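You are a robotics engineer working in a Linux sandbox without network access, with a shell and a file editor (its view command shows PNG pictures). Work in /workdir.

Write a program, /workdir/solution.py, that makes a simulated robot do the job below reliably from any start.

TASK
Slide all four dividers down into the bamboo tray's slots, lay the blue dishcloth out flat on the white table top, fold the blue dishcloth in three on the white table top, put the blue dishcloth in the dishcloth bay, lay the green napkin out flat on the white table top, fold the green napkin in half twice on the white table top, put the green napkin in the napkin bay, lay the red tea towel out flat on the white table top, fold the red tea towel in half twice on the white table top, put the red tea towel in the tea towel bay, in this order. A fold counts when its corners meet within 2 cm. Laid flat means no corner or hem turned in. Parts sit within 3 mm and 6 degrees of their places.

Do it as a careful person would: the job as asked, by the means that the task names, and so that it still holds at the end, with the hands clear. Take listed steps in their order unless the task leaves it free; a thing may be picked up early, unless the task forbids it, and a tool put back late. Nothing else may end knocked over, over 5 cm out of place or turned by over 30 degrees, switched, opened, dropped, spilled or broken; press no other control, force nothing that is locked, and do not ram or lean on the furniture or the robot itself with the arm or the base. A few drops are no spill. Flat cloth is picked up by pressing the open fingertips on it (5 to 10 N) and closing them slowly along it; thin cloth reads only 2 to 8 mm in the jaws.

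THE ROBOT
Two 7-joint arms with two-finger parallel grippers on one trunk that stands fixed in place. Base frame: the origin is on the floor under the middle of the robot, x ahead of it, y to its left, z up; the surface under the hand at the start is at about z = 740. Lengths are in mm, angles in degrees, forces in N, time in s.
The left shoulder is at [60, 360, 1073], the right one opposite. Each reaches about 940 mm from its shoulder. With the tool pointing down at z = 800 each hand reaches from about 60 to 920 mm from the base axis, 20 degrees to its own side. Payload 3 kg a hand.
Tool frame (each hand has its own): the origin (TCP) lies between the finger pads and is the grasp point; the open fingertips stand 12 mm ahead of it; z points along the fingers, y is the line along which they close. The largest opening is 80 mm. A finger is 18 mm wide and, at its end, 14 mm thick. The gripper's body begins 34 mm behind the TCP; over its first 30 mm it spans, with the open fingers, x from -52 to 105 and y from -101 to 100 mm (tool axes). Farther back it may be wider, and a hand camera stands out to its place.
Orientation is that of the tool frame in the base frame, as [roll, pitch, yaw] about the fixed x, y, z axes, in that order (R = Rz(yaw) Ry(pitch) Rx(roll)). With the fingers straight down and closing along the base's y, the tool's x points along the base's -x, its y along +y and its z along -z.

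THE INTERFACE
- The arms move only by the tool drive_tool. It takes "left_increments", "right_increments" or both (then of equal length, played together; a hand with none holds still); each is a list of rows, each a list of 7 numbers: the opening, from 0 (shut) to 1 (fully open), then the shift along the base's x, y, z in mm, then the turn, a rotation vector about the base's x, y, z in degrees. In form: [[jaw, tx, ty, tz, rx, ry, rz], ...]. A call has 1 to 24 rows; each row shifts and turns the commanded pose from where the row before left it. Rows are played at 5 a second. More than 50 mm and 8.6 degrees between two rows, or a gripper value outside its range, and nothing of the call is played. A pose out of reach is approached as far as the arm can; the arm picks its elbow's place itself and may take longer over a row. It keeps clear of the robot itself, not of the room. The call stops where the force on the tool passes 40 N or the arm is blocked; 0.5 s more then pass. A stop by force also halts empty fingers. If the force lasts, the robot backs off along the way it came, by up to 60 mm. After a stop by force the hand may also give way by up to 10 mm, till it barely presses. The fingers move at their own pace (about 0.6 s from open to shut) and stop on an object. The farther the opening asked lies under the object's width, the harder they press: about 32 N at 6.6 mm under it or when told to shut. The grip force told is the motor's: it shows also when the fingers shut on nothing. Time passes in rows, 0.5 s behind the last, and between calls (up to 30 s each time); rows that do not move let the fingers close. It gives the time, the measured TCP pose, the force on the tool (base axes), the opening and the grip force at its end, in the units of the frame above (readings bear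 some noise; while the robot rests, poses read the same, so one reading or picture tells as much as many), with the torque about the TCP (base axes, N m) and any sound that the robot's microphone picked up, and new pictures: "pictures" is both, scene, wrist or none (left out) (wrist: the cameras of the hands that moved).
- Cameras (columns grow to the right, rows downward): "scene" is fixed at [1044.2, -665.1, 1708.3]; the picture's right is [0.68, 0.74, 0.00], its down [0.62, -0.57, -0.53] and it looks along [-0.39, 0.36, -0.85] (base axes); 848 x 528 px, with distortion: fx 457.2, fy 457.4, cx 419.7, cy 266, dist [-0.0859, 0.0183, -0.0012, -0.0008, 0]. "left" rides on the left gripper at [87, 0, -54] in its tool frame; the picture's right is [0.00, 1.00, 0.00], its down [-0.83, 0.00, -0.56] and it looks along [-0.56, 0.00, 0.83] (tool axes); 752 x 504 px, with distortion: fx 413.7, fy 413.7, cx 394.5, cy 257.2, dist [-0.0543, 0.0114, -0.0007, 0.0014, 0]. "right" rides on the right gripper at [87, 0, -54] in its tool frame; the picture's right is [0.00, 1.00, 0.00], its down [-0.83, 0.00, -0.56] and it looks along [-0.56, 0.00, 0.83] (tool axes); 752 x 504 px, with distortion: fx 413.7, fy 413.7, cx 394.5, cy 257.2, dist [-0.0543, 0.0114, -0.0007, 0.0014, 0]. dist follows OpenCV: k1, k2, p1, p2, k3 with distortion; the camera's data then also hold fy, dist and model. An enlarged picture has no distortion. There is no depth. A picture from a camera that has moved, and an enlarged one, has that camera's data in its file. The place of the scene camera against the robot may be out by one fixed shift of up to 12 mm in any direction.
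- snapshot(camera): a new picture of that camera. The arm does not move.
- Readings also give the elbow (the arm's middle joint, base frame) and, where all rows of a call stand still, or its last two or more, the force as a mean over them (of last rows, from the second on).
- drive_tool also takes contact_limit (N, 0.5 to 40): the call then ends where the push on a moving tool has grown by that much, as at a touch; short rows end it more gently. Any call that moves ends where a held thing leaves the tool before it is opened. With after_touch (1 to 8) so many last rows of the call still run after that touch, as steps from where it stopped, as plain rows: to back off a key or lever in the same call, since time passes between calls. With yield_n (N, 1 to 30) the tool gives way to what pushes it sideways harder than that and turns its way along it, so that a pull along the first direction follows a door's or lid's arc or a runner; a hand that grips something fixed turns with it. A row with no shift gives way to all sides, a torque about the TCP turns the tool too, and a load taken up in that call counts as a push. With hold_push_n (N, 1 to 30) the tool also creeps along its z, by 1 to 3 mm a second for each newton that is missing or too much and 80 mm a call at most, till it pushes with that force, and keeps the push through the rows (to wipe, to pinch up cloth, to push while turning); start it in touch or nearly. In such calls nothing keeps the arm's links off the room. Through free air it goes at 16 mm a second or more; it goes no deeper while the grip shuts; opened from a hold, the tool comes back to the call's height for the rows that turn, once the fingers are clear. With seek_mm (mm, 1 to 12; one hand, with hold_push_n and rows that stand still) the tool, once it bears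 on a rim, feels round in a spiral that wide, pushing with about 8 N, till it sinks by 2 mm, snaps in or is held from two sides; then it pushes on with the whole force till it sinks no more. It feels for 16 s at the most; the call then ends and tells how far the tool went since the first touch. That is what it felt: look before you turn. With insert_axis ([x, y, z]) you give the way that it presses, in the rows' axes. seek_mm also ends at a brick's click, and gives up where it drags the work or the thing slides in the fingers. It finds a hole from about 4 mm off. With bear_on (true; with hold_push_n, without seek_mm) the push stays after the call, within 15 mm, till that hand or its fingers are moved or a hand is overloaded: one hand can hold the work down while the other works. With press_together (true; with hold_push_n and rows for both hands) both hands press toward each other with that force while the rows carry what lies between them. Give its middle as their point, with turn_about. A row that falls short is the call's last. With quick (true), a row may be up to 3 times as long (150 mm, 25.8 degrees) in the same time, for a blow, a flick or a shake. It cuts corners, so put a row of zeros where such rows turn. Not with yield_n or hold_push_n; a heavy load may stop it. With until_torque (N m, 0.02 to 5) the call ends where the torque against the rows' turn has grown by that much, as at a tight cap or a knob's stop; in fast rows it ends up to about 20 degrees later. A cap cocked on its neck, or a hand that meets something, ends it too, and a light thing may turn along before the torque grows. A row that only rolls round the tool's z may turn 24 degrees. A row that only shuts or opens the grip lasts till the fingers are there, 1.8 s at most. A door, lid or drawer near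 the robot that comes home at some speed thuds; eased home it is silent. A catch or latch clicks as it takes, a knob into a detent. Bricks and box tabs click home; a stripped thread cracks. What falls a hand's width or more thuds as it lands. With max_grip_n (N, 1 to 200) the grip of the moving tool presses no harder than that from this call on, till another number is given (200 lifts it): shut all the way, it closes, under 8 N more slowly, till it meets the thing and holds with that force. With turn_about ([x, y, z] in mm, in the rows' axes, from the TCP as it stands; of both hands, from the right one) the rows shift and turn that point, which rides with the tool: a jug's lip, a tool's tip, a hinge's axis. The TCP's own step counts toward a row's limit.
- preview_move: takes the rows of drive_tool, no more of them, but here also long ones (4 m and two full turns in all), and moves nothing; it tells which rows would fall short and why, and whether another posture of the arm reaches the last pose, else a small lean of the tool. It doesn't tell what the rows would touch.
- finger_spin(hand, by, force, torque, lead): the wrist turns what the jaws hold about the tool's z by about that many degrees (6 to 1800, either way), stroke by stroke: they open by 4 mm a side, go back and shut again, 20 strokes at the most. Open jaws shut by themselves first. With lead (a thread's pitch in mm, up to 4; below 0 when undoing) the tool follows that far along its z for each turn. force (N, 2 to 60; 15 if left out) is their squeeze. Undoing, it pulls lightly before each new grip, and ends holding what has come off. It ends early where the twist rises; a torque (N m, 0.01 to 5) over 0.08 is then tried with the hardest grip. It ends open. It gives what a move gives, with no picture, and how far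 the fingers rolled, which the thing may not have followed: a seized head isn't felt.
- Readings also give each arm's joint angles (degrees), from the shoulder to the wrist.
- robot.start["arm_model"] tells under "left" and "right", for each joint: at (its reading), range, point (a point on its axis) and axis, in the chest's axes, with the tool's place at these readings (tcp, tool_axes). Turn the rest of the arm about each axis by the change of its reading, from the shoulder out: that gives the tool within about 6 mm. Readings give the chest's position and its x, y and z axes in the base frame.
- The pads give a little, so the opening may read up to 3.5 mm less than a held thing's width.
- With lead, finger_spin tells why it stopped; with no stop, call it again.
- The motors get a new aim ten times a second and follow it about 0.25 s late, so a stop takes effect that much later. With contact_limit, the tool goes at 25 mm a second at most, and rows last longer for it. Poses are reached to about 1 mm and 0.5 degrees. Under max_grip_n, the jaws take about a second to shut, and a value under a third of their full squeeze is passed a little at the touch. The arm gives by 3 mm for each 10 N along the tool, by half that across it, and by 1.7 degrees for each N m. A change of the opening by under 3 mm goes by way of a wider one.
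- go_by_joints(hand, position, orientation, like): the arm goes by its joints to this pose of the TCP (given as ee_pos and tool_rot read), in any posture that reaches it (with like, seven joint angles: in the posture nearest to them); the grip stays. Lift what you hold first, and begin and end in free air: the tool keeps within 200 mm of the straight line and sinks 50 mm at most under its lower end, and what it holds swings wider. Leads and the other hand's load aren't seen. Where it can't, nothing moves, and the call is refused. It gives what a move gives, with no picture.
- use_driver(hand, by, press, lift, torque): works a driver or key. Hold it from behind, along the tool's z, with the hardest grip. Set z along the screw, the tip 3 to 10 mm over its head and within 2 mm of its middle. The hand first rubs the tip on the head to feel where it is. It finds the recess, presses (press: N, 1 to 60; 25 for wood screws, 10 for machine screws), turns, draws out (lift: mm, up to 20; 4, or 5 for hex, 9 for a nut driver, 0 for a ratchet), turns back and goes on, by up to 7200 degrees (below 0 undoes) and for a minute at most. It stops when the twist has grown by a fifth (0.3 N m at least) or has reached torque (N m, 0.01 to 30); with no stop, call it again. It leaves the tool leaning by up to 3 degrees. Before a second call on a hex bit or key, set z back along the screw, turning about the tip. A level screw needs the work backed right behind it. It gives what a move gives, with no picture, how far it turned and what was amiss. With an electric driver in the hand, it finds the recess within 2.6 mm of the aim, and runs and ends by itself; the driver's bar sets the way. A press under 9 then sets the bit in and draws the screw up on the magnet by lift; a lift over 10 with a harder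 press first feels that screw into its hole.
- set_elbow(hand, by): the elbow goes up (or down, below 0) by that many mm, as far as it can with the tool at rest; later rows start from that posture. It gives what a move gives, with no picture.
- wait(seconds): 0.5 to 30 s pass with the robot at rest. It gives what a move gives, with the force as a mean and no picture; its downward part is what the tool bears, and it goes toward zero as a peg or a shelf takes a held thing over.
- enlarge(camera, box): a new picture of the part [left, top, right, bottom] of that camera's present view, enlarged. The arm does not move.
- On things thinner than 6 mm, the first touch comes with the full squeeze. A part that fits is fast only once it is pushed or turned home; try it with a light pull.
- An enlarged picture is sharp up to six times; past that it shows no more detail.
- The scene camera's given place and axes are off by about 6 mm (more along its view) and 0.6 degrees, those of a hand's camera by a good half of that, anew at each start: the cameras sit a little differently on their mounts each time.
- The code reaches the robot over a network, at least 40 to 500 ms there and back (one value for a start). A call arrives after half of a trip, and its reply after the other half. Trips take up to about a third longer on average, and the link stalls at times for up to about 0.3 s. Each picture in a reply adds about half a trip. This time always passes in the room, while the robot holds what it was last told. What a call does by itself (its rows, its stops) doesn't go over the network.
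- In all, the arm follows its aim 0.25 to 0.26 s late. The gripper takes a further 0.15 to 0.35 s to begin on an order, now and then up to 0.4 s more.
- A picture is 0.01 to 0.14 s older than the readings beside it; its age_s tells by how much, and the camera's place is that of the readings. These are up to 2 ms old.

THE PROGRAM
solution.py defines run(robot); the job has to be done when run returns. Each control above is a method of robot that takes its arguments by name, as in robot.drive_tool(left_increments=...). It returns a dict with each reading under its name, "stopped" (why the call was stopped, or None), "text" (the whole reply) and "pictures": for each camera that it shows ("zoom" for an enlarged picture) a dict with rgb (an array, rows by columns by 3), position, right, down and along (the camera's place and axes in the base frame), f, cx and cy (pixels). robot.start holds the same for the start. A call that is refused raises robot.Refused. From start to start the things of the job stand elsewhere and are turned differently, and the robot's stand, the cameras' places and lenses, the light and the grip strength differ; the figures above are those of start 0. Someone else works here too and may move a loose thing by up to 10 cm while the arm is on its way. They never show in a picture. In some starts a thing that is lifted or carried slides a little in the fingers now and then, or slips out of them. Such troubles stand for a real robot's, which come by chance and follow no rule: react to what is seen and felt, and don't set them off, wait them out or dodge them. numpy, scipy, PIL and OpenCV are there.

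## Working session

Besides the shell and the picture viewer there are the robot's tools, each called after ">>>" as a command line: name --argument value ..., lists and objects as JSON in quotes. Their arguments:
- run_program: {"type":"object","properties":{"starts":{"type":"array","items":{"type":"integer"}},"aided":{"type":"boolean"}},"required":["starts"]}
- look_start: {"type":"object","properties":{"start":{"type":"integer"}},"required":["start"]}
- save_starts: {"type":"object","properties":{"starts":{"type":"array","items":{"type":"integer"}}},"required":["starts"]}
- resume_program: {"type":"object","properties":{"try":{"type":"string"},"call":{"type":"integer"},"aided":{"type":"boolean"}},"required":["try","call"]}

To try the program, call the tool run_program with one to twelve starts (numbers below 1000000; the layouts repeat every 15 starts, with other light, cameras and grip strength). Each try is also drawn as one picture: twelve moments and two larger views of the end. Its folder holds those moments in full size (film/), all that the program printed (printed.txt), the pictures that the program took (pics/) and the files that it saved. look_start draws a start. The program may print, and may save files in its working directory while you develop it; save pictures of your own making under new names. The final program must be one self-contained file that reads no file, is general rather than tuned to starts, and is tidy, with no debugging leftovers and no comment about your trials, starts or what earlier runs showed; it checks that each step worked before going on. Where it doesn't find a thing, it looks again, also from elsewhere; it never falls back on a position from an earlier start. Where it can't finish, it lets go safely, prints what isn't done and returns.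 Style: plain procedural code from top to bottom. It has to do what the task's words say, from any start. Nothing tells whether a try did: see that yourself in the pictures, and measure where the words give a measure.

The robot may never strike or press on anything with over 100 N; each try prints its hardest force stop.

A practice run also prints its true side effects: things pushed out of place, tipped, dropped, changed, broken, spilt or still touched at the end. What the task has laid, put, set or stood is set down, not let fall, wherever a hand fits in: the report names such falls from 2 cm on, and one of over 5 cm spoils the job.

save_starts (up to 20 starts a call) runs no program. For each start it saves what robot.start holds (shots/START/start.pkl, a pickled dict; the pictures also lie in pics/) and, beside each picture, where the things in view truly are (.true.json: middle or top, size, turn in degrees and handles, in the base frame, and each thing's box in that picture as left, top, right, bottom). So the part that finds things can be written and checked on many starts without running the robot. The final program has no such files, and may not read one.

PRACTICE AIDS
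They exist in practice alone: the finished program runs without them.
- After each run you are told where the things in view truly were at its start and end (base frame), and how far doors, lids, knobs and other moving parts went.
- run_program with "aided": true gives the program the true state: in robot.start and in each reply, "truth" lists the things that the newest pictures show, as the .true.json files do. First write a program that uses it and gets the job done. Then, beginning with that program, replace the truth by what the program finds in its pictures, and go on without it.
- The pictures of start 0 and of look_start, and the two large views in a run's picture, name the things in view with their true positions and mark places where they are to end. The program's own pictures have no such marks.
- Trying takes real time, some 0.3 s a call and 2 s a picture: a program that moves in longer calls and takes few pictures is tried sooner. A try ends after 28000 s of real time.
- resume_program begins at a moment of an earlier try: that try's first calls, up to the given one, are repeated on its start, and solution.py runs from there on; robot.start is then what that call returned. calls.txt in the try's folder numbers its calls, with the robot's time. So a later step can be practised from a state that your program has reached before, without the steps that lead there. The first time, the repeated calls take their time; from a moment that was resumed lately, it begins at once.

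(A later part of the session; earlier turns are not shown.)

```bash
cd /workdir; cat src/e_outline.py src/f_handling.py
```

```text
# ---------------------------------------------------------------- seeing the cloths

# For each cloth: the range of its hue, the least depth of its colour, and its short and long side.
CLOTHS = {"blue dishcloth": {"hue": (-160, -100), "depth": 0.24, "sides": (250, 250)},
          "green napkin": {"hue": (105, 165), "depth": 0.2, "sides": (250, 250)},
          "red tea towel": {"hue": (-20, 20), "depth": 0.15, "sides": (260, 370)}}


def colour_test(name):
    def test(logs):
        hue, depth = hue_and_depth(logs)
        return (hue > CLOTHS[name]["hue"][0]) & (hue < CLOTHS[name]["hue"][1]) & (depth > CLOTHS[name]["depth"])
    return test


def outline_of(view, name, z=TABLE + 2):
    """The cloth's outline, anticlockwise in steps of 1 mm, and for each point whether the picture is cut off there."""
    x, y = view["position"][:2]
    box = (state["edge"] - 90, 1160, max(y - 620, state["tray"][1] - 200), min(y + 620, state["tray"][1] + 1120))
    pixels = project(view, plane_grid(box, z))
    shown = sample(view["valid"], pixels) > 0.99
    mask = cv2.morphologyEx(np.uint8(colour_test(name)(sample(view["logs"], pixels)) & shown), cv2.MORPH_OPEN, np.ones((2, 2)))
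    if name == "red tea towel":
        mask = cv2.morphologyEx(mask, cv2.MORPH_CLOSE, cv2.getStructuringElement(cv2.MORPH_ELLIPSE, (15, 15)))
    contours = cv2.findContours(mask, cv2.RETR_EXTERNAL, cv2.CHAIN_APPROX_NONE)[0]
    if not contours or max(map(cv2.contourArea, contours)) < 600:
        return None, None
    cells = max(contours, key=cv2.contourArea)[:, 0, ::-1]
    cut = cv2.erode(np.uint8(shown), np.ones((7, 7)), borderValue=0)[tuple(cells.T)] == 0
    points = ndimage.gaussian_filter1d(cells + [box[0] - 0.5, box[2] - 0.5], 1.0, axis=0, mode="wrap")
    run = np.r_[0, np.cumsum(np.linalg.norm(np.diff(points, axis=0), axis=1))]
    steps = np.arange(0, run[-1] + 0.5)
    outline = np.column_stack([np.interp(steps, run, points[:, 0]), np.interp(steps, run, points[:, 1]), 0 * steps + z])
    return outline, np.interp(steps, run, cut) > 0


def area_of(outline):
    return cv2.contourArea(np.float32(outline[:, :2]))


def middle_of(outline):
    moments = cv2.moments(np.float32(outline[:, :2]))
    return np.array([moments["m10"] / moments["m00"], moments["m01"] / moments["m00"], TABLE])


def corners_of(outline, cut):
    """The outline's corners, those most like a true corner of the cloth first.

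    Each has its tip, the bearing that leads from there into the cloth, its angle and its rating from 0 to 1."""
    def shifted(k):
        return np.roll(outline, -k, 0)

    ahead, behind = shifted(9) - outline, outline - shifted(-9)
    bend = np.degrees(np.arctan2(np.cross(behind, ahead)[:, 2], (ahead * behind).sum(1)))
    peaks = (bend == ndimage.maximum_filter1d(bend, 17, mode="wrap")) & (bend > 35)
    corners = []
    for i in np.flatnonzero(peaks & ~ndimage.maximum_filter1d(cut, 21, mode="wrap")):
        lines, straight = [], []
        for side in (1, -1):
            leg = outline.take(i + side * np.arange(3, 60), 0, mode="wrap")
            start, direction = leg[:12].mean(0), unit(leg[9:13].mean(0) - leg[:4].mean(0))
            astray = np.abs(np.cross(leg - start, direction)[:, 2]) > 1 + 0.12 * np.arange(len(leg))
            lines.append((start, direction))
            straight.append(3 + np.r_[astray, True].argmax())
        (a, u), (b, v) = lines
        angle = (bearing(v) - bearing(u)) % 360
        if 10 < angle < 150:
            tip = a + u * np.cross(b - a, v)[2] / np.cross(u, v)[2]
            blunt = np.linalg.norm(outline - tip, axis=1).min() * math.sin(math.radians(angle / 2)) / 0.7
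            rating = (math.exp(-((angle - 88) / (45 if angle < 88 else 25)) ** 2) * math.exp(-(max(blunt - 1.2, 0) / 1.8) ** 2)
                      * min(1, min(straight) / 28) * min(1, 0.4 + sum(straight) / 150))
            corners.append({"tip": outline[i], "inward": bearing(u) + angle / 2, "angle": angle, "rating": rating})
    return sorted(corners, key=lambda c: -c["rating"])


def covers(outline, points):
    """Whether each point lies within the outline."""
    origin = outline[:, :2].min(0) - 2
    mask = np.zeros(np.int32(np.ptp(outline[:, :2], axis=0) + 5), np.uint8)
    cv2.fillPoly(mask, [np.int32(outline[:, 1::-1] - origin[::-1] + 0.5)], 1)
    cells = np.clip(np.int32(np.asarray(points)[..., :2] - origin + 0.5), 0, np.array(mask.shape) - 1)
    return mask[cells[..., 0], cells[..., 1]] > 0


def quadrangle_of(outline):
    """The corners (near right, far right, far left, near left) in which the outline's four sides would meet."""
    box = np.array([at(p, outline[0, 2]) for p in cv2.boxPoints(cv2.minAreaRect(np.float32(outline[:, :2])))])
    box = box[np.argsort([bearing(p - box.mean(0)) for p in box])]
    box = np.roll(box, -np.argmin(box[:, 0] + box[:, 1]), 0)
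    for _ in range(2):
        sides = np.roll(box, -1, 0) - box
        lengths = np.linalg.norm(sides, axis=1)
        along = ((outline[:, None] - box) * sides).sum(2) / lengths ** 2
        nearest = np.abs(np.cross(outline[:, None] - box, sides)[..., 2] / lengths).argmin(1)
        lines = []
        for k in range(4):
            points = outline[(nearest == k) & (np.abs(along[:, k] - 0.5) < 0.44), :2]
            if len(points) < 10:
                return box
            line = cv2.fitLine(np.float32(points), cv2.DIST_HUBER, 1.5, 0.01, 0.01).ravel()
            lines.append((at(line[2:], outline[0, 2]), at(line[:2], 0)))
        crossings = [(a, u, b, v, np.cross(u, v)[2]) for (a, u), (b, v) in zip(lines[-1:] + lines[:-1], lines)]
        if min(abs(c[4]) for c in crossings) < 0.5:
            return box
        box = np.array([a + u * np.cross(b - a, v)[2] / sine for a, u, b, v, sine in crossings])
    return box


def side_lengths(corners):
    """The lengths of the right, far, left and near side."""
    return np.linalg.norm(np.roll(corners, -1, 0) - corners, axis=1)


def departure(outline, corners):
    """How far the outline strays from the quadrangle, and the quadrangle's corners from the outline."""
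    polygon = np.float32(corners[:, :2])
    astray = max(abs(cv2.pointPolygonTest(polygon, tuple(map(float, p[:2])), True)) for p in outline[::3])
    return astray, max(np.linalg.norm(outline - c, axis=1).min() for c in corners)


# ---------------------------------------------------------------- handling cloth

SIDE = {"left": 1, "right": -1}
OTHER = {"left": "right", "right": "left"}
TOUCH = TABLE + FINGERTIP + 3.0
OVERLAP = 7.0


def reaching(hand, p, R):
    """The orientation R, leaning out no more than it must for the hand to reach p."""
    axis = heading(bearing(np.asarray(p) - SHOULDER[hand]) - 90)
    leans = np.arange(0, 71, 2.0)
    margins = [reach_margin(hand, p, turn(axis, lean) @ R) for lean in leans]
    return turn(axis, leans[np.argmax(np.minimum(margins, 8))]) @ R


def carry(hand, p, R, **pace):
    return way(hand, p, reaching(hand, p, R), **pace)


def nearer_hand(p):
    return "left" if p[1] > 0 else "right"


def has_cloth(hand):
    return 0.9 < opening(hand) < 40 and aim(hand)[2] == 0


def see_cloth(name, near, height=480):
    """Look down on a cloth till all of it shows. Gives the picture, its outline and where that is cut off."""
    for _ in range(3):
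        hand = nearer_hand(near)
        view = look(hand, near - [0.15 * height, 0, 0], height, -180 * SIDE[hand], park(OTHER[hand]))
        outline, cut = outline_of(view, name)
        if outline is None or not cut.any():
            break
        near, height = at((outline.min(0) + outline.max(0)) / 2, TABLE), height + 40
    return view, outline, cut


def hem_orientations(axis, span, turns=(0, 0)):
    """How both hands stand at a hem that runs from the right one to the left one; they lean apart where they come close."""
    room = np.interp(wrap(axis - 90) + 90, [0, 45, 90, 135, 180], [255, 175, 175, 195, 285])
    lean = np.clip((room - span * heading(np.mean(turns))[0]) / 6, 0, 17)
    yaws = {hand: axis - 90 - 90 * SIDE[hand] + t for hand, t in zip(HANDS, turns)}
    return {hand: tool(yaw, lean * (1 - 0.3 * SIDE[hand] * heading(axis + np.mean(turns))[0]), yaw) for hand, yaw in yaws.items()}


def over(spot, R, height=0.0):
    """Where the TCP is when the fingertips' lowest edge stands this high over cloth at the spot."""
    edge = FINGERTIP * R[:, 2] - 9 * R[:, 0] * np.clip(R[2, 0] * 8, -1, 1)
    return at(spot, TABLE + 3 + height) - edge


def press_on(poses, gaps, force):
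    """Set the fingertips down on the cloth; poses gives each hand's spot and orientation."""
    go(both(*[carry(hand, over(spot, R, 80), R, jaw=gaps[hand], speed=450) for hand, (spot, R) in poses.items()],
            *[park(hand) for hand in HANDS if hand not in poses]))
    go(both(*[way(hand, over(spot, R, 28), R, speed=140) for hand, (spot, R) in poses.items()]),
       both(*[way(hand, over(spot, R, 6), speed=60) for hand, (spot, R) in poses.items()]))
    for _ in range(3):
        go(both(*[way(hand, rows=5) for hand in poses]), hold_push_n=force, pictures="wrist" if state.get("film") else None)
        if all(state["reply"][hand + "_force"][2] > force / 3 for hand in poses):
            break


def pinch(poses, gaps):
    """Press the open fingertips on the cloth and close them slowly along it."""
    press_on(poses, gaps, 7)
    before = [(position(h)[2], state["reply"][h + "_force"][2]) for h in poses]
    t0 = state["reply"]["time"]
    for n in range(3):
        if not go(both(*[way(hand, jaw=0, rows=3) for hand in poses]), hold_push_n=7, pictures="wrist" if state.get("film") else None)["stopped"]:
            break
    print("pinch", list(gaps.values()), n, np.array(before).ravel(), np.array([(position(h)[2], state["reply"][h + "_force"][2], opening(h)) for h in poses]).ravel(), round(state["reply"]["time"] - t0, 1))
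    return all(has_cloth(hand) for hand in poses)


def rise(hands):
    go(both(*[carry(hand, aim(hand)[0] + 70 * UP, aim(hand)[1], speed=200) for hand in hands]), pictures="wrist" if state.get("film") else None)


def drop_pinch(gaps):
    go(both(*[way(hand, jaw=gap) for hand, gap in gaps.items()]))
    rise(gaps)


def release(outward, gaps):
    """Undo a pinch: the finger on the cloth's side stays where it is while the other one opens toward the bearing."""
    shifts = {hand: aim(hand)[1][:, 1] * (aim(hand)[1][:, 1] @ heading(outward[hand])) * gap / 2 for hand, gap in gaps.items()}
    go(both(*[way(hand, aim(hand)[0] + at(shifts[hand], 0), jaw=gap, rows=5) for hand, gap in gaps.items()]),
       both(*[way(hand, rows=2) for hand in gaps]))
    if state["reply"]["stopped"]:
        go(both(*[way(hand, jaw=gap) for hand, gap in gaps.items()]))
    rise(gaps)


def spot_at(outline, tip, inward, gap):
    """The place for a pinch along this bearing with both fingers on the cloth and the outer one nearest to a tip."""
    grid = plane_grid((tip[0] - 80, tip[0] + 80, tip[1] - 80, tip[1] + 80), tip[2], 2.0).reshape(-1, 3)
    u, v = heading(inward), heading(inward + 90)
    pads = [along * u + across * v for along in (-gap / 2 - OVERLAP + 2, 0, gap / 2 + 7) for across in (-5, 5)]
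    fits = covers(outline, grid[:, None] + np.array(pads)).all(1) & (grid[:, 0] > state["edge"] + 12 + gap / 2 * abs(u[0]))
    miss = np.linalg.norm(grid - gap / 2 * u - tip, axis=1) + 1000 * ~fits
    return grid[miss.argmin()], miss.min()


def single_yaw(hand, inward):
    """The yaw at which a hand closes along this bearing, with its wrist near the middle of its range."""
    return -70 * SIDE[hand] + wrap(inward - 90 + 70 * SIDE[hand], 180)


def move_heap(outline, goal):
    """Take a crumpled cloth by its middle and draw it to the goal."""
    inner = outline[outline[:, 0] > state["edge"] + 20]
    spot = middle_of(outline if len(inner) < 20 else inner)
    hand = nearer_hand(spot + goal - [0, 0, 0])
    yaw = bearing(spot - SHOULDER[hand])
    R = reaching(hand, at(spot, TOUCH + 30), tool(yaw + 180 * (hand == "right") - 180 * (hand == "left")))
    if pinch({hand: (spot, R)}, {hand: 70}) or opening(hand) > 1:
        go(carry(hand, at(spot, TABLE + 170), R), carry(hand, at(goal, TABLE + 170), R), carry(hand, at(goal, TOUCH + 25), R, speed=150))
    drop_pinch({hand: 70})


def hang_and_draw(name, outline, corner, y, gap):
    """Let the cloth hang from one corner, and draw it out over the table so that its other corners show."""
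    hand = max(HANDS, key=lambda h: reach_margin(h, corner["tip"], DOWN))
    side, length = SIDE[hand], math.hypot(*CLOTHS[name]["sides"]) - gap
    spot, _ = spot_at(outline, corner["tip"], corner["inward"], gap)
    yaw = single_yaw(hand, corner["inward"])
    if not pinch({hand: (spot, tool(yaw))}, {hand: gap}):
        return drop_pinch({hand: gap})
    inward = 45 * side
    turned = tool(yaw + wrap(inward - corner["inward"]))
    if abs(yaw + wrap(inward - corner["inward"]) + 40 * side) > 150:
        turned = tool(single_yaw(hand, inward))
    end = np.array([state["edge"] + 70, y - side * 90, TOUCH + 6])
    start = at(end + (length + 90) * heading(inward), TABLE + length + 40)
    go(carry(hand, at(spot, TABLE + 200), tool(yaw)), carry(hand, start, turned, speed=200), way(hand, rows=4))
    print("hung", opening(hand), state["reply"]["stopped"])
    if has_cloth(hand):
        go(carry(hand, end + 60 * heading(inward) + 25 * UP, turned), carry(hand, end, turned, speed=150))
        return release({hand: inward + 180}, {hand: gap})
    drop_pinch({hand: gap})


def corner_grip(outline, right, left, facing, gap):
    """Spots near two corners and the turns of the hands there, such that they stay clear of each other; and a rating."""
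    axis = bearing(left - right)
    choices = [[(t, *spot_at(outline, tip, axis - 90 * facing + t, gap)) for t in (0, -25, 25, -50, 50)] for tip in (left, right)]

    def cost(choice):
        bulk = sum(max(55, 100 * abs(heading(t)[1]) + 20 * heading(t)[0]) for t, _, _ in choice)
        squeeze = max(bulk + 25 - np.linalg.norm(choice[0][1] - choice[1][1]), 0)
        return 10 * squeeze + sum(miss + abs(t) / 6 for t, _, miss in choice)

    best = min(((a, b) for a in choices[0] for b in choices[1]), key=cost)
    spots = [spot for _, spot, _ in best]
    return spots, [t + wrap(axis - bearing(spots[0] - spots[1])) for t, _, _ in best], cost(best)


def take_hem(spots, turns, gaps, facing, taken):
    """Pinch with both hands, at the left and the right spot. Gives what is held, or None.

    facing is 1 where the cloth lies beyond the hem and -1 where it lies nearer; taken is the length in the fingers."""
    hem = {"span": np.linalg.norm(spots[0] - spots[1]), "turns": turns, "gaps": dict(zip(HANDS, gaps)), "facing": facing,
           "taken": taken, "middle": at((spots[0] + spots[1]) / 2, TABLE), "axis": bearing(spots[0] - spots[1])}
    orientations = hem_orientations(hem["axis"], hem["span"], turns)
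    if pinch({hand: (spot, orientations[hand]) for hand, spot in zip(HANDS, spots)}, hem["gaps"]):
        return hem
    return drop_pinch(hem["gaps"])


def hold(hem, middle, height, axis, **pace):
    """The waypoint at which the held hem lies along this axis, this high over the place of its middle."""
    orientations = hem_orientations(axis, hem["span"], hem["turns"])
    return both(*[carry(hand, over(middle + SIDE[hand] * hem["span"] / 2 * heading(axis), R, height), R, **pace)
                  for hand, R in orientations.items()])


def still_held():
    return all(map(has_cloth, HANDS))


def let_go_of_hem(hem, axis):
    release({hand: axis + 90 * hem["facing"] - 45 * hem["facing"] * SIDE[hand] * (abs(t) > 30)
             for hand, t in zip(HANDS, hem["turns"])}, hem["gaps"])


def give_up_hem(hem):
    """Lower what is still held to the table and let it go."""
    print("give up", [opening(h) for h in HANDS], state["reply"]["stopped"])
    middle = (position("left") + position("right")) / 2
    hem["span"] = max(hem["span"], 200)
    go(hold(hem, at([max(middle[0] - 150, state["edge"] + 110), middle[1]], TABLE), 30, 90))
    drop_pinch(hem["gaps"])


def stretch_and_lay(name, hem, y):
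    """Lift the cloth by the held corners, pull the hem between them straight, and draw the cloth out over the table."""
    short, long = CLOTHS[name]["sides"]
    start = np.array([850 if hem["facing"] > 0 else state["edge"] + 50, y, TABLE])
    top, middle = long - hem["taken"] + 25, np.array([np.clip(start[0], 580, 740), y, TABLE])
    hem["span"] -= 4
    go(hold(hem, hem["middle"], 110, hem["axis"]), hold(hem, middle, top, 90), hold(hem, middle, top, 90, rows=2))
    if still_held():
        before, first = position("left") - position("right"), hem["span"]
        go(both(*[way(hand, aim(hand)[0] + SIDE[hand] * (long + 40 - hem["span"]) / 2 * heading(90), speed=25) for hand in HANDS]), contact_limit=2.5)
        hem["span"] += (position("left") - position("right") - before)[1] - 8
        print("stretched", round(first), round(hem["span"]), [(opening(h), state["reply"][h + "_force"][1]) for h in HANDS], (state["reply"]["stopped"] or "")[:60])
    if still_held():
        free = (short if hem["span"] > short + 20 else long) - hem["taken"]
        end = np.array([state["edge"] + 20 + hem["taken"] if hem["facing"] > 0 else start[0] + free + 45, y, TABLE])
        start[0] = end[0] + hem["facing"] * min(free + 45 + 40 * (hem["facing"] > 0), 890 - end[0] if hem["facing"] > 0 else 1000)
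        go(hold(hem, middle, free + 25, 90), hold(hem, start, free + 12, 90, speed=150), hold(hem, start, free + 12, 90, rows=3),
           hold(hem, end + [60 * hem["facing"], 0, 0], 28, 90, speed=200), hold(hem, end, state["drop"], 90, speed=150))
        print("laid", [opening(h) for h in HANDS], state["reply"]["stopped"])
    if still_held():
        let_go_of_hem(hem, 90)
        return True
    give_up_hem(hem)
    return False


def draw_smooth(right, left, facing, distance):
    """Press the shut fingers on two corners and draw the cloth along by them, which rolls out what is tucked under behind."""
    axis, along = bearing(left - right), unit(left - right)
    inward = heading(axis - 90 * facing)
    orientations = hem_orientations(axis, np.linalg.norm(left - right) - 30)
    poses = {hand: (tip + 16 * inward - SIDE[hand] * 14 * along, orientations[hand]) for hand, tip in zip(HANDS, (left, right))}
    press_on({hand: (spot, reaching(hand, over(spot - distance * inward, R), R)) for hand, (spot, R) in poses.items()}, dict.fromkeys(HANDS, 4), 4)
    go(both(*[way(hand, aim(hand)[0] - distance * inward + SIDE[hand] * 2 * along, speed=60) for hand in HANDS]), hold_push_n=4)
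    print("drawn", [(position(h)[2], state["reply"][h + "_force"]) for h in HANDS], state["reply"]["stopped"])
    rise(HANDS)


def take_side(right, left, facing, styles):
    """Take a straight side of a flat or folded cloth at its two corners; styles tells how for the left and the right one."""
    axis = bearing(left - right)
    inward, spots, turns, gaps = heading(axis - 90 * facing), [], [], []
    for hand, tip, (style, depth, gap) in zip(HANDS, (left, right), styles):
        diagonal = unit(inward - SIDE[hand] * heading(axis))
        spots.append(tip + depth * inward - 11 * SIDE[hand] * heading(axis) if style == "hem" else tip + depth * diagonal)
        turns.append({"hem": 0, "astride": 45, "diagonal": -45}[style] * facing * SIDE[hand])
        gaps.append(gap)
    taken = np.mean([depth + gap / 2 if style == "hem" else 0.7 * (depth + (9 if style == "astride" else gap / 2)) for style, depth, gap in styles])
    turns = [t + wrap(axis - bearing(spots[0] - spots[1])) for t in turns]
    hem = take_hem(spots, turns, gaps, facing, taken)
    if hem:
        hem["tips"] = {hand: [(tip - spot) @ heading(hem["axis"]), (tip - spot) @ heading(hem["axis"] - 90)] for hand, tip, spot in zip(HANDS, (left, right), spots)}
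    return hem


def take_across(corners, share, gap):
    """Pinch a flat cloth at its left and right side, this share of the way from its near side to its far one."""
    right, left = corners[0] + share * (corners[1] - corners[0]), corners[3] + share * (corners[2] - corners[3])
    along = unit(left - right)
    return take_hem([left - 11 * along, right + 11 * along], (0, 0), (gap, gap), 1, gap / 2)


def fold_by_the_middle(hem, length, end, axis):
    """Lift the cloth by its middle line till both halves hang, and draw them down on the table, crease first."""
    free, u = length / 2 - hem["taken"], heading(axis - 90 * hem["facing"])
    hem["span"] -= 2

    def place(s, height, **pace):
        return hold(hem, end + s * u, height, axis, **pace)

    go(hold(hem, hem["middle"], free + 30, hem["axis"], speed=120), place(free + 70, free + 30, speed=150), place(free + 70, free + 10, rows=4))
    print("lifted", [opening(h) for h in HANDS])
    if still_held():
        go(place(free + 35, free - 10, speed=120), place(45, 22, speed=120), place(0, state["drop"] + 2, speed=100))
    if not still_held():
        return give_up_hem(hem)
    let_go_of_hem(hem, axis)


def fold_in_three(hem, length):
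    """Carry the line a third of the way in over to the far hem, so that the cloth lies in three layers."""
    u, radius = heading(hem["axis"] - 90), length / 3 - hem["taken"]
    hem["span"] -= 2
    hem["facing"] = -1

    def place(s, height, **pace):
        return hold(hem, hem["middle"] + (length / 3 + s) * u, height, hem["axis"], **pace)

    go(place(-length / 3 + 15, 18, speed=80), place(-0.4 * radius, 0.7 * radius, speed=80), place(0.3 * radius, 0.75 * radius, speed=80),
       place(0.75 * radius, 0.5 * radius, speed=80), place(radius - 3, state["drop"] + 8, speed=80))
    if not still_held():
        return give_up_hem(hem)
    let_go_of_hem(hem, hem["axis"])


def lower_corners(name, guesses, axis, facing):
    """Measure the corners of the layer on the table, each by the camera of the hand above it."""
    found = {}
    for hand, guess in guesses.items():
        outline, cut = outline_of(view_of(hand), name)
        near = [] if outline is None else [c["tip"] for c in corners_of(outline, cut) if np.linalg.norm(c["tip"] - guess) < 60]
        diagonal = heading(axis + facing * (90 - 45 * SIDE[hand]))
        found[hand] = max(near, key=lambda tip: tip @ diagonal) if near else None
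    return found


def fold_in_half(name, hem, length, origin, axis, layers):
    """Lay the hanging cloth down from its free end, which comes to the origin, then carry the held end back onto that."""
    u, taken = heading(axis - 90 * hem["facing"]), hem["taken"]
    free, radius = length - taken, length / 2 - taken
    hem["span"] -= 2

    def place(s, height, **pace):
        return hold(hem, origin + s * u, height, axis, **pace)

    go(hold(hem, hem["middle"] + 0.25 * free * heading(hem["axis"] - 90 * hem["facing"]), 0.7 * free, hem["axis"], speed=150),
       place(-40, free + 25, speed=150), place(-40, free + 25, rows=5), pictures="both" if state.get("film") else None)
    print("lifted", [opening(h) for h in HANDS])
    if still_held():
        go(place(-30, free, speed=100), place(length / 2 + 0.75 * radius, 0.6 * radius, speed=120), place(length / 2 + 0.3 * radius, 0.85 * radius, speed=100),
           place(length / 2 - 0.1 * radius, 0.85 * radius, speed=100), place(length / 2 - 0.4 * radius, 0.7 * radius, speed=100), pictures="both")
    if not still_held():
        return give_up_hem(hem)

    def tips():
        return {hand: origin + (SIDE[hand] * hem["span"] / 2 + hem["tips"][hand][0]) * heading(axis)
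                + (taken + hem["facing"] * hem["tips"][hand][1]) * u * 0 for hand in HANDS}

    guesses = tips()
    found = lower_corners(name, guesses, axis, hem["facing"])
    print("lower", [None if found[h] is None else np.array([(found[h] - guesses[h]) @ u, (found[h] - guesses[h]) @ heading(axis)]) for h in HANDS])
    if all(tip is not None for tip in found.values()):
        axis += np.clip(wrap(bearing(found["left"] - found["right"]) - axis), -15, 15)
        u, guesses = heading(axis - 90 * hem["facing"]), tips()
    shifts = [found[hand] - guesses[hand] for hand in HANDS if found[hand] is not None]
    if shifts:
        origin = origin + at(np.mean(shifts, 0), 0)
    go(place(taken + 0.15 * radius, 0.3 * radius + 3 * layers, speed=80), place(taken, state["drop"] + 2 * layers, speed=80), pictures="both" if state.get("film") else None)
    let_go_of_hem(hem, axis)
```

```bash
cd /workdir; cat exp4.py; cat dev.py
```

```text
import sys, time, os, traceback
sys.path.insert(0, '/workdir')
import dev
dev.load_src(globals()); dev.quiet(globals())
def show(name, near, tag):
    view, outline, cut = see_cloth(name, near, 380)
    q = quadrangle_of(outline); state['n'] += 1
    print(tag, state['reply']['time'], 'area', round(area_of(outline)), side_lengths(q), np.array(departure(outline, q)))
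    cv2.imwrite('r%d.png' % state['n'], dev.draw(globals(), view, outline, [], q, '%d %s' % (state['k'], tag)))
    return outline, q
def flatten(name, near, y, astride, cap):
    short, long = CLOTHS[name]['sides']
    tried = []; last = 0; laid = False; let = []
    for n in range(11):
        view, outline, cut = see_cloth(name, near)
        if outline is None: return
        corners = [q for q in corners_of(outline, cut) if q['tip'][0] > state['edge'] + 5][:7]
        for q in corners:
            q['again'] = sum(np.linalg.norm(q['tip'] - t) < 15 for t in tried); q['clean'] = q['rating'] > 0.6
            q['rating'] = (q['rating'] + 0.05) * 0.6 ** q['again'] * 0.5 ** any(np.linalg.norm(q['tip'][:2] - t[:2]) < 60 for t in let)
        q4 = quadrangle_of(outline); near = middle_of(outline); L = side_lengths(q4); dep = departure(outline, q4); share = area_of(outline) / short / long
        print('round', n, state['reply']['time'], 'share', round(share, 3), L, np.array(dep))
        flat = min(np.abs(L - [short, long, short, long]).max(), np.abs(L - [long, short, long, short]).max()) < 13 and max(dep) < 8
        def ok(h, q): return reach_margin(h, q['tip'] + 20 * heading(q['inward']) + 20 * UP, DOWN) > 0
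        def facing(a, b): return np.mean([heading(q['inward']) @ heading(bearing(b['tip'] - a['tip']) - 90) for q in (a, b)])
        def fit(a, b):
            d = np.linalg.norm(a['tip'] - b['tip']); axis = bearing(b['tip'] - a['tip'])
            return (d > 140) * (d < long + 25) * (0.3 + min(d / long, 1) ** 3) * (10 < axis < 170) * np.clip(abs(facing(a, b)) * 1.5 + 0.1, 0, 1) * (1.2 - 0.3 * abs(axis - 90) / 90)
        pairs = [(a['rating'] * b['rating'] * fit(a, b), a, b) for a in corners for b in corners if a is not b and ok('right', a) and ok('left', b)]
        pair = max(pairs, key=lambda p: p[0]) if pairs else None
        two = pair and pair[0] > (0.03 if n else 0.12)
        ones = [q for q in corners if ok('left', q) or ok('right', q)]
        one = max(ones, key=lambda q: q['rating']) if ones else None
        chosen = pair[1:] if two else [one] if one else []
        gap = min(42 + 10 * max([q['again'] for q in chosen] + [0]), 68)
        tried = tried[-4:] * (abs(area_of(outline) - last) < 2500) + [q['tip'] for q in chosen]; last = area_of(outline)
        smooth = two and laid and share > 0.83
        side = two and pair[1]['clean'] and pair[2]['clean'] and min(abs(np.linalg.norm(pair[1]['tip'] - pair[2]['tip']) - l) for l in (short, long)) < 20
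        state['n'] += 1
        cv2.imwrite('r%d.png' % state['n'], dev.draw(globals(), view, outline, corners, [] if flat else [q['tip'] for q in chosen],
                    '%d r%d %s' % (state['k'], n, 'flat' if flat else 'draw' if smooth else 'astride' if side and astride and gap == 42 else '')))
        if flat: return q4
        if state['reply']['time'] > cap: return
        laid = False; let = []
        if two:
            f = 1 if facing(*pair[1:]) > 0 else -1
            spots, turns, cost = corner_grip(outline, pair[1]['tip'], pair[2]['tip'], f, gap)
            print('grip', f, np.round(turns), round(cost))
            two = cost < 200
        if smooth:
            draw_smooth(pair[1]['tip'], pair[2]['tip'], f, min(60, min(pair[1]['tip'][0], pair[2]['tip'][0]) - state['edge'] - 8) if f > 0 else 60); tried = []
        elif two:
            if side and astride and gap == 42: hem = take_side(pair[1]['tip'], pair[2]['tip'], f, [('astride', 15, 58)] * 2)
            else: hem = take_hem(spots, turns, (gap, gap), f, gap + OVERLAP)
            if hem:
                laid = stretch_and_lay(name, hem, y); let = [position(h) for h in HANDS] * laid; tried = []
        elif one: hang_and_draw(name, outline, one, y, gap)
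        else: move_heap(outline, np.array([640, y, TABLE]))
        near = np.array([650, y, TABLE])
def side_toward(q, outward):
    k = max(range(4), key=lambda k: unit(q[k] + q[k - 1] - 2 * q.mean(0)) @ heading(outward))
    return q[k], q[k - 1], (side_lengths(q)[k] + side_lengths(q)[k - 2]) / 2
def run(robot):
    robot = dev.Logged(robot); begin(robot)
    k = state['k'] = int(os.getcwd().split('start')[-1])
    name = list(CLOTHS)[k % 3]; v = k // 3 % 4
    state.update(drop=5, n=0)
    survey(); dev.dump_dividers(globals()); calibrate_left_camera()
    c = state['tray'][1] + 355
    if k % 3 != 1: dev.bin_cloth(globals(), 'green napkin', np.array([900, c + 620 - 900 * (k % 3 == 2) * 0, 0]) if k % 3 == 0 else np.array([1000, c + 330, 0]))
    if k % 3 >= 1: dev.bin_cloth(globals(), 'blue dishcloth')
    near = at(dev.things(robot.start['truth'], name)[0]['centre'], TABLE)
    y = 0
    print(name, 'variant', v, state['reply']['time'])
    q = flatten(name, near, y, v % 2, 300)
    if q is None: return
    state['film'] = True
    L = side_lengths(q); length = (L[0] + L[2]) / 2
    if k % 3 == 0:
        for gap in (42, 52):
            hem = take_across(q, 1 / 3, gap)
            if hem: break
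            q = show(name, q.mean(0), 'retry')[1]
        if not hem: return
        fold_in_three(hem, 250)
        outline, q = show(name, q.mean(0), 'fold3')
    else:
        for gap in (42, 52):
            hem = take_across(q, 1 / 2, gap) if v < 2 else take_side(q[1], q[2], -1, [('astride', 15, 58)] * 2 if gap == 42 else [('hem', 28, 42)] * 2)
            if hem: break
            q = show(name, q.mean(0), 'retry')[1]
        if not hem: return
        x = state['edge'] + 50 + 0.355 * hem['span']
        if v < 2: fold_by_the_middle(hem, length, np.array([x + 15, -60, TABLE]), 135)
        else: fold_in_half(name, hem, length, np.array([x + 15, -60, TABLE]) + (length / 2 - 15) * heading(45), 135, 1)
        outline, q = show(name, np.array([x + 40, -20, TABLE]), 'fold1')
        for depth in (20, 26):
            right, left, length = side_toward(q, 135)
            styles = [('astride', depth, 2 * depth + 26), ('diagonal', 30, 42)]
            hem = take_side(right, left, 1, styles)
            if hem: break
            q = show(name, q.mean(0), 'retry')[1]
        if not hem: return
        fold_in_half(name, hem, length, np.array([state['edge'] + 110, -20, TABLE]), 90, 2)
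        outline, q = show(name, np.array([640, -20, TABLE]), 'fold2')
    for depth in (22, 27):
        i = 0 if k % 3 == 0 else 3
        inward = bearing(unit(q[i - 1] - q[i]) + unit(q[(i + 1) % 4] - q[i])); u = heading(inward)
        spot = q[i] + depth * u; R = tool(single_yaw('right', inward + 90)); gap = 2 * depth + 26
        if pinch({'right': (spot, R)}, {'right': gap}): break
        drop_pinch({'right': gap}); q = show(name, q.mean(0), 'retry')[1]
    else: return
    u = unit(q[i - 2] - q[i]); free = np.linalg.norm(q[i - 2] - q[i]) - depth
    go(both(way('right', over(spot + 0.3 * free * u, R, 0.75 * free), speed=120)), both(way('right', over(spot + 0.5 * free * u, R, free + 50), speed=120), way('left', *camera_pose(at(spot + [-60, 400, 0], 930), -80, 62), 80, speed=450)), way('right', rows=3), pictures='both')
    print('carried', opening('right'))
    go(way('right', over(spot + (free + 30) * u, R, free + 20), speed=120), way('right', rows=3), way('right', over(spot + 30 * u, R, 25), speed=120), way('right', over(spot, R, 7), speed=120))
    drop_pinch({'right': gap})
    show(name, middle_of(outline), 'moved')
"""Development helpers: loads the source parts into one namespace and logs the calls."""
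import glob, time, json, os, pickle
import numpy as np, cv2
def load_src(ns, parts=None):
    for f in sorted(glob.glob('/workdir/src/*.py')):
        if parts is None or os.path.basename(f)[0] in parts:
            exec(compile(open(f).read(), f, 'exec'), ns)
class Logged:
    def __init__(s, robot):
        s.r = robot; s.start = robot.start; s.Refused = robot.Refused; s.t0 = time.time(); s.n = 0
        s.log = open('calls.log', 'w'); s.truth = robot.start.get('truth')
    def __getattr__(s, name):
        def call(**kw):
            r = getattr(s.r, name)(**kw); s.n += 1
            if r.get('truth'): s.truth = r['truth']
            opts = {k: v for k, v in kw.items() if 'increments' not in k}
            hs = [h for h in ('left', 'right') if h + '_increments' in kw]
            nrows = len(kw[hs[0] + '_increments']) if hs else 0
            line = '%d real %.0f sim %s %s rows %d %s' % (s.n, time.time() - s.t0, r.get('time'), name, nrows, opts)
            for h in hs:
                line += ' | %s %s %s f %s w %s' % (h[0], r[h + '_ee_pos'], r[h + '_tool_rot'], r.get(h + '_mean force', r[h + '_force']), r[h + '_grip_width']) + ' j ' + str([round(a) for a in r[h + '_joint angles']])
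            if hs:
                tail = r['text'].split('chest axes')[-1].split('\n', 1)
                if len(tail) > 1: line += ' || ' + tail[1].replace('\n', ' / ')[:170]
                odd = [l for l in r['text'].split('chest axes')[0].split('\n') if l and not l.startswith(('time', 'left_', 'right_', 'chest')) and 'joints allow' not in l]
                if odd: line += ' ## ' + ' / '.join(odd)[:250]
            s.log.write(line + '\n'); s.log.flush()
            return r
        return call
def things(truth, name): return [t for t in truth if t['name'] == name]
def load(f):
    c = json.load(open(f[:-4] + '.json'))
    c = {k: (np.array(v) if isinstance(v, list) else v) for k, v in c.items()}
    c['rgb'] = cv2.imread(f)[..., ::-1].copy()
    return c
def top(ns, cam, box, z=742, step=1.0, grid=True):
    im = ns['sample'](cam['rgb'], ns['project'](cam, ns['plane_grid'](box, z, step)))[..., ::-1].copy()
    if grid:
        for x in range(int(np.ceil(box[0] / 50) * 50), int(box[1]), 50):
            r = int((x - box[0]) / step); cv2.putText(im, str(x), (0, r + 4), 0, 0.35, (0, 0, 255), 1)
            for y in range(int(np.ceil(box[2] / 50) * 50), int(box[3]), 50):
                c = int((y - box[2]) / step); cv2.drawMarker(im, (c, r), (0, 0, 0), cv2.MARKER_CROSS, 3)
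        for y in range(int(np.ceil(box[2] / 50) * 50), int(box[3]), 50):
            cv2.putText(im, str(y), (int((y - box[2]) / step) - 10, 10), 0, 0.35, (0, 0, 255), 1)
    return im
def quiet(ns):
    """Send the program's prints to notes.txt."""
    import builtins
    f = open('notes.txt', 'w'); np.set_printoptions(precision=2, suppress=True, linewidth=200)
    def p(*a):
        r = ns['state'].get('robot'); builtins.print('[%s]' % getattr(r, 'n', ''), *a, file=f, flush=True)
    ns['print'] = p; cv2.setNumThreads(1)
def draw(ns, view, outline, corners=(), marks=(), text='', half=None):
    c = (outline.min(0) + outline.max(0)) / 2; h = half or max(np.ptp(outline, axis=0).max() / 2 + 25, 130)
    box = (c[0] - h, c[0] + h, c[1] - h, c[1] + h); k = 2 * h / 460
    im = top(ns, view, box, 742, k)
    px = lambda p: (int((p[1] - box[2]) / k), int((p[0] - box[0]) / k))
    for p in outline[::3]: cv2.circle(im, px(p), 0, (0, 255, 255))
    for q in corners:
        if q['rating'] > 0.04:
            cv2.line(im, px(q['tip']), px(q['tip'] - 10 * ns['heading'](q['inward'])), (0, 0, 0), 1)
            cv2.putText(im, '%d/%d' % (q['rating'] * 100, q['angle']), px(q['tip'] - 14 * ns['heading'](q['inward']) - [0, 10, 0]), 0, 0.45, (160, 0, 160), 1)
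    for p in marks: cv2.circle(im, px(p), 8, (0, 200, 255), 2)
    cv2.putText(im, text, (30, 30), 0, 0.55, (0, 0, 0), 2)
    return im[:460, :460]
class Cap(Exception): pass
def dump_dividers(ns):
    """Practice only: get the dividers out of the work area by the true state."""
    st, go, way, tool, at = ns['state'], ns['go'], ns['way'], ns['tool'], ns['at']
    y = st['tray'][1]
    for rep in range(3):
        ns['look']('right', (640, y + 330), 480, 90)
        ds = [d for d in things(st['robot'].truth, 'tray divider') if d['centre'][1] > y + 200 and d['centre'][2] > 700]
        if not ds: break
        for d in sorted(ds, key=lambda d: d['centre'][0]):
            p = at(d['centre'], max(d['centre'][2] + 10, 754)); a = d['yaw'] % 180
            lean = next((l for l in range(0, 40, 2) if ns['reach_margin']('right', p, tool(a, l, a - 90)) > 0), 40)
            R = tool(a, lean, a - 90)
            go(way('right', p - 70 * R[:, 2], R, 44 if d['centre'][2] > 755 else 70, speed=600), way('right', p, speed=200), way('right', jaw=0))
            go(way('right', p + [-20, 0, 100], speed=300), way('right', [560 + 10 * ds.index(d), y - 200, 880], tool(0), speed=600), way('right', jaw=70))
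def bin_cloth(ns, name, to=None):
    st, go, way, at = ns['state'], ns['go'], ns['way'], ns['at']
    t = things(st['robot'].start['truth'], name)[0]; p = at(t['centre'], 760)
    h = 'left' if to is not None else 'right'
    if h == 'right' and ns['reach_margin'](h, p, ns['DOWN']) < -30:
        bin_cloth(ns, name, np.array([620., 0, 0])); p = np.array([620., 0, 760])
    yaw = ns['tool'](-90 * ns['SIDE'][h])
    go(ns['both'](ns['carry'](h, p + [0, 0, 90], yaw, jaw=70, speed=500), ns['park'](ns['OTHER'][h])), ns['carry'](h, p + [0, 0, 6], yaw, speed=150), way(h, jaw=0))
    to = np.array([800, st['tray'][1] - 50, 0]) if to is None else to
    go(ns['carry'](h, at(p, 950), yaw), ns['carry'](h, at(to, 950), yaw, speed=400), ns['carry'](h, at(to, 800), yaw), way(h, jaw=70), ns['carry'](h, at(to, 950), yaw, speed=400))
def sweep_dividers(ns):
    """Practice only: shove the dividers off the near edge, by the true state."""
    st, go, way, tool, at = ns['state'], ns['go'], ns['way'], ns['tool'], ns['at']
    y = st['tray'][1]
    ds = [d for d in things(st['robot'].start['truth'], 'tray divider')]
    for rep in range(3):
        if not ds: break
        d = max(ds, key=lambda d: d['centre'][0]); x = d['centre'][0] + abs(np.cos(np.radians(d['yaw']))) * 60 + 30
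        yy = d['centre'][1] if rep else np.mean([e['centre'][1] for e in ds])
        R = ns['reaching']('right', np.array([x, yy, 775]), tool(0))
        go(way('right', [x, yy, 850], R, 80, speed=600), way('right', [x, yy, 772], speed=300), way('right', [min(x, 780), yy, 770], tool(0), speed=240), way('right', [435, yy, 770], speed=240), way('right', [435, yy, 900], speed=600))
        ns['look']('right', (640, y + 330), 480, 90)
        ds = [d for d in things(st['robot'].truth, 'tray divider') if d['centre'][1] > y + 190 and d['centre'][2] > 700]

def resumed(ns, robot, edge=460, y=-505):
    robot = Logged(robot); ns['begin'](robot); st = ns['state']
    st.update(edge=edge, tray=np.array([752., y, 740, 0, 0, 0]), drop=5, n=0, k=0); st['way round'] = 1
    return robot
def zoom(ns, p, half=110):
    st = ns['state']; cam = st['scene']; c = ns['project'](cam, np.array(p, float))
    r = st['robot'].enlarge(camera='scene', box=[int(max(c[0] - half, 0)), int(max(c[1] - half * 0.62, 0)), int(min(c[0] + half, 848)), int(min(c[1] + half * 0.62, 528))])
    st['z'] = st.get('z', 0) + 1
    cv2.imwrite('z%02d.png' % st['z'], r['pictures']['zoom']['rgb'][..., ::-1])
```

```bash
cd /workdir; cat mont.py; cut -c1-420 runs/016_start82/calls.log | head -40; cd runs/016_start82; python3 ../../mont.py 4 460 r1.png z01.png z02.png z03.png z04.png z05.png z06.png r2.png; ls ../../tmp/m.png tmp 2>/dev/null
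```

```text
import sys, cv2, numpy as np
def mont(files, out, cols=2, w=752, label=True):
    ims=[]
    for f in files:
        im=cv2.imread(f) if isinstance(f,str) else f
        h=int(round(im.shape[0]*w/im.shape[1]))
        im=cv2.resize(im,(w,h),interpolation=cv2.INTER_AREA)
        if label and isinstance(f,str): cv2.putText(im,f.split('/')[-1][:-4],(4,14),0,0.5,(0,255,255),1)
        ims.append(im)
    H=max(i.shape[0] for i in ims)
    ims=[cv2.copyMakeBorder(i,0,H-i.shape[0],0,0,0) for i in ims]
    while len(ims)%cols: ims.append(np.zeros_like(ims[0]))
    cv2.imwrite(out,np.vstack([np.hstack(ims[k:k+cols]) for k in range(0,len(ims),cols)]))
if __name__=='__main__':
    mont(sys.argv[3:], 'tmp/m.png', int(sys.argv[1]), int(sys.argv[2]))
1 real 3 sim None snapshot rows 0 {'camera': 'scene'}
2 real 8 sim 102.0 drive_tool rows 2 {'pictures': 'wrist', 'quick': True} | l [420.1, 470.1, 1049.6] [179.8, 0.2, 179.7] f [-0.2, 0.1, -0.2] w 42.0 j [124, 36, -143, 150, 23, 62, -36] | r [547.1, 0.2, 1029.5] [-180.0, -34.5, -0.1] f [0.2, -1.5, 0.0] w 78.2 j [52, 4, -14, 128, -46, 28, -104] || stops so far: 1, the hardest at 40 N
3 real 13 sim 106.2 drive_tool rows 10 {'quick': True} | l [690.0, 148.9, 835.7] [179.9, 0.0, 55.2] f [0.1, -0.1, 0.0] w 58.5 j [155, -54, -127, 97, -51, 56, -78] | r [732.5, -74.2, 833.5] [179.7, 0.4, -34.7] f [0.4, -0.4, 0.3] w 58.3 j [28, 49, -6, 80, 6, 52, -125] || stops so far: 1, the hardest at 40 N
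4 real 16 sim 107.8 drive_tool rows 4 {} | l [684.0, 151.2, 759.6] [179.9, 0.0, 55.2] f [0.2, 0.9, 0.9] w 58.5 j [154, -65, -128, 95, -63, 54, -73] | r [725.0, -77.3, 760.2] [-179.7, 0.0, -34.7] f [-0.6, -0.1, 0.2] w 58.3 j [27, 56, -5, 80, 6, 44, -126] || stops so far: 1, the hardest at 40 N
5 real 21 sim 109.6 drive_tool rows 5 {'hold_push_n': 7} | l [684.5, 151.5, 752.2] [180.0, 0.0, 55.2] f [-0.62, 0.4, 3.65] w 58.5 j [154, -66, -128, 95, -63, 54, -73] | r [727.1, -76.3, 753.0] [-179.1, -0.1, -34.6] f [-0.87, -0.05, 3.28] w 57.9 j [27, 57, -5, 80, 6, 43, -126] || stops so far: 1, the hardest at 40 N
6 real 25 sim 110.8 drive_tool rows 3 {'hold_push_n': 7} | l [685.1, 151.5, 752.4] [179.9, 0.0, 55.2] f [1.7, 1.4, 3.0] w 45.9 j [154, -66, -128, 95, -63, 54, -73] | r [727.6, -76.3, 753.3] [-179.0, 0.0, -34.6] f [0.1, -1.0, 0.2] w 38.6 j [27, 57, -5, 80, 6, 43, -126] || stops so far: 2, the hardest at 40 N / stopped in row 1 (left hand): the force on the tool passed its limit at 40 N (the readings are from after the
7 real 44 sim 116.9 drive_tool rows 3 {'hold_push_n': 7} | l [685.3, 151.0, 752.4] [180.0, 0.0, 55.3] f [-2.26, 1.12, 6.62] w 1.1 j [154, -66, -128, 94, -63, 54, -73] | r [728.5, -74.8, 753.3] [-178.6, -0.1, -34.5] f [-0.17, 1.86, 7.47] w 2.3 j [26, 57, -4, 80, 6, 43, -126] || stops so far: 2, the hardest at 40 N
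8 real 57 sim 120.3 drive_tool rows 13 {} | l [639.4, 110.9, 1051.0] [-179.9, 0.1, 45.1] f [-0.27, 0.13, 0.52] w 1.1 j [142, -44, -100, 98, -45, 77, -85] | r [638.2, -116.0, 1052.5] [179.9, 0.1, -45.1] f [-0.13, 0.46, -0.1] w 2.3 j [30, 15, -8, 102, 2, 64, -114] || stops so far: 2, the hardest at 40 N
9 real 60 sim None enlarge rows 0 {'camera': 'scene', 'box': [308, 192, 528, 329]}
10 real 73 sim 125.5 wait rows 0 {'seconds': 4}
11 real 77 sim None enlarge rows 0 {'camera': 'scene', 'box': [308, 192, 528, 329]}
12 real 89 sim 129.3 drive_tool rows 13 {'quick': True} | l [641.4, 116.1, 1051.9] [-179.9, 0.1, 45.1] f [0.05, -1.02, 0.07] w 1.1 j [141, -43, -101, 99, -44, 76, -86] | r [640.7, -113.0, 1052.0] [179.9, 0.2, -45.1] f [-0.11, 1.12, 0.02] w 2.3 j [29, 15, -7, 101, 2, 64, -113] || stops so far: 2, the hardest at 40 N
13 real 93 sim None enlarge rows 0 {'camera': 'scene', 'box': [308, 192, 528, 329]}
14 real 107 sim 133.2 drive_tool rows 13 {'quick': True} | l [636.3, 115.0, 1052.0] [-179.9, 0.1, 45.1] f [-0.39, -0.88, 0.08] w 1.1 j [140, -48, -96, 99, -48, 79, -83] | r [640.6, -113.7, 1051.4] [179.9, 0.2, -45.1] f [-0.51, 1.05, -0.06] w 2.3 j [31, 15, -8, 101, 3, 64, -114] || stops so far: 2, the hardest at 40 N
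15 real 112 sim None enlarge rows 0 {'camera': 'scene', 'box': [308, 192, 528, 329]}
16 real 125 sim 137.1 drive_tool rows 13 {'quick': True} | l [636.8, 111.7, 1046.6] [179.9, 0.0, 45.0] f [0.12, -0.66, -0.47] w 1.1 j [140, -48, -97, 99, -49, 78, -82] | r [638.6, -115.2, 1050.9] [179.9, 0.1, -45.1] f [-0.05, 0.12, -0.2] w 2.3 j [32, 15, -9, 102, 3, 64, -114] || stops so far: 2, the hardest at 40 N
17 real 128 sim None enlarge rows 0 {'camera': 'scene', 'box': [308, 192, 528, 329]}
18 real 144 sim 141.3 drive_tool rows 11 {'quick': True} | l [641.8, 115.9, 1051.1] [179.9, 0.0, 45.1] f [-0.89, -2.47, 0.0] w 1.1 j [140, -50, -96, 98, -51, 80, -82] | r [641.3, -115.6, 1050.7] [179.9, 0.2, -45.1] f [-0.92, 2.54, 0.0] w 2.3 j [32, 16, -10, 101, 3, 64, -114] || stops so far: 2, the hardest at 40 N
19 real 148 sim None enlarge rows 0 {'camera': 'scene', 'box': [308, 192, 528, 329]}
20 real 167 sim 146.3 drive_tool rows 19 {} | l [779.4, 114.4, 760.3] [-179.8, 0.4, 44.8] f [1.1, -1.8, -0.3] w 1.1 j [164, -91, -105, 60, -83, 77, -92] | r [778.6, -114.5, 758.4] [179.8, -0.1, -45.0] f [0.1, 0.4, 0.7] w 2.3 j [23, 64, -6, 64, 6, 52, -119] || stops so far: 2, the hardest at 40 N
21 real 177 sim 150.5 drive_tool rows 7 {} | l [779.5, 114.4, 760.1] [-179.9, 0.2, 44.8] f [0.0, 0.05, 0.09] w 58.0 j [164, -91, -105, 60, -83, 77, -92] | r [778.8, -114.8, 758.2] [179.9, -0.1, -45.1] f [0.02, 0.06, 0.15] w 58.0 j [23, 64, -6, 65, 6, 52, -119] || stops so far: 2, the hardest at 40 N
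22 real 180 sim 151.8 drive_tool rows 2 {} | l [778.6, 112.7, 828.3] [180.0, 0.0, 44.9] f [0.2, 0.6, 0.4] w 58.0 j [162, -85, -102, 64, -80, 81, -91] | r [779.4, -114.5, 831.7] [179.9, -0.1, -45.0] f [1.0, -0.5, 0.4] w 58.0 j [24, 56, -8, 68, 7, 56, -119] || stops so far: 2, the hardest at 40 N
23 real 187 sim 154.9 drive_tool rows 11 {'pictures': 'wrist', 'quick': True} | l [418.1, 471.2, 1051.4] [180.0, 0.3, -180.0] f [0.3, 0.5, 0.2] w 58.0 j [59, -72, -61, 146, -56, 90, 29] | r [550.4, -2.5, 1024.1] [179.8, -34.3, 0.3] f [-0.3, -0.4, 0.7] w 78.7 j [56, 5, -18, 128, -45, 26, -105] || stops so far: 2, the hardest at 40 N
../../tmp/m.png
```

```bash
cd /workdir; python3 mont.py 4 460 runs/016_start82/r1.png runs/016_start82/z0*.png runs/016_start82/r2.png
```

```text
(no output)
```

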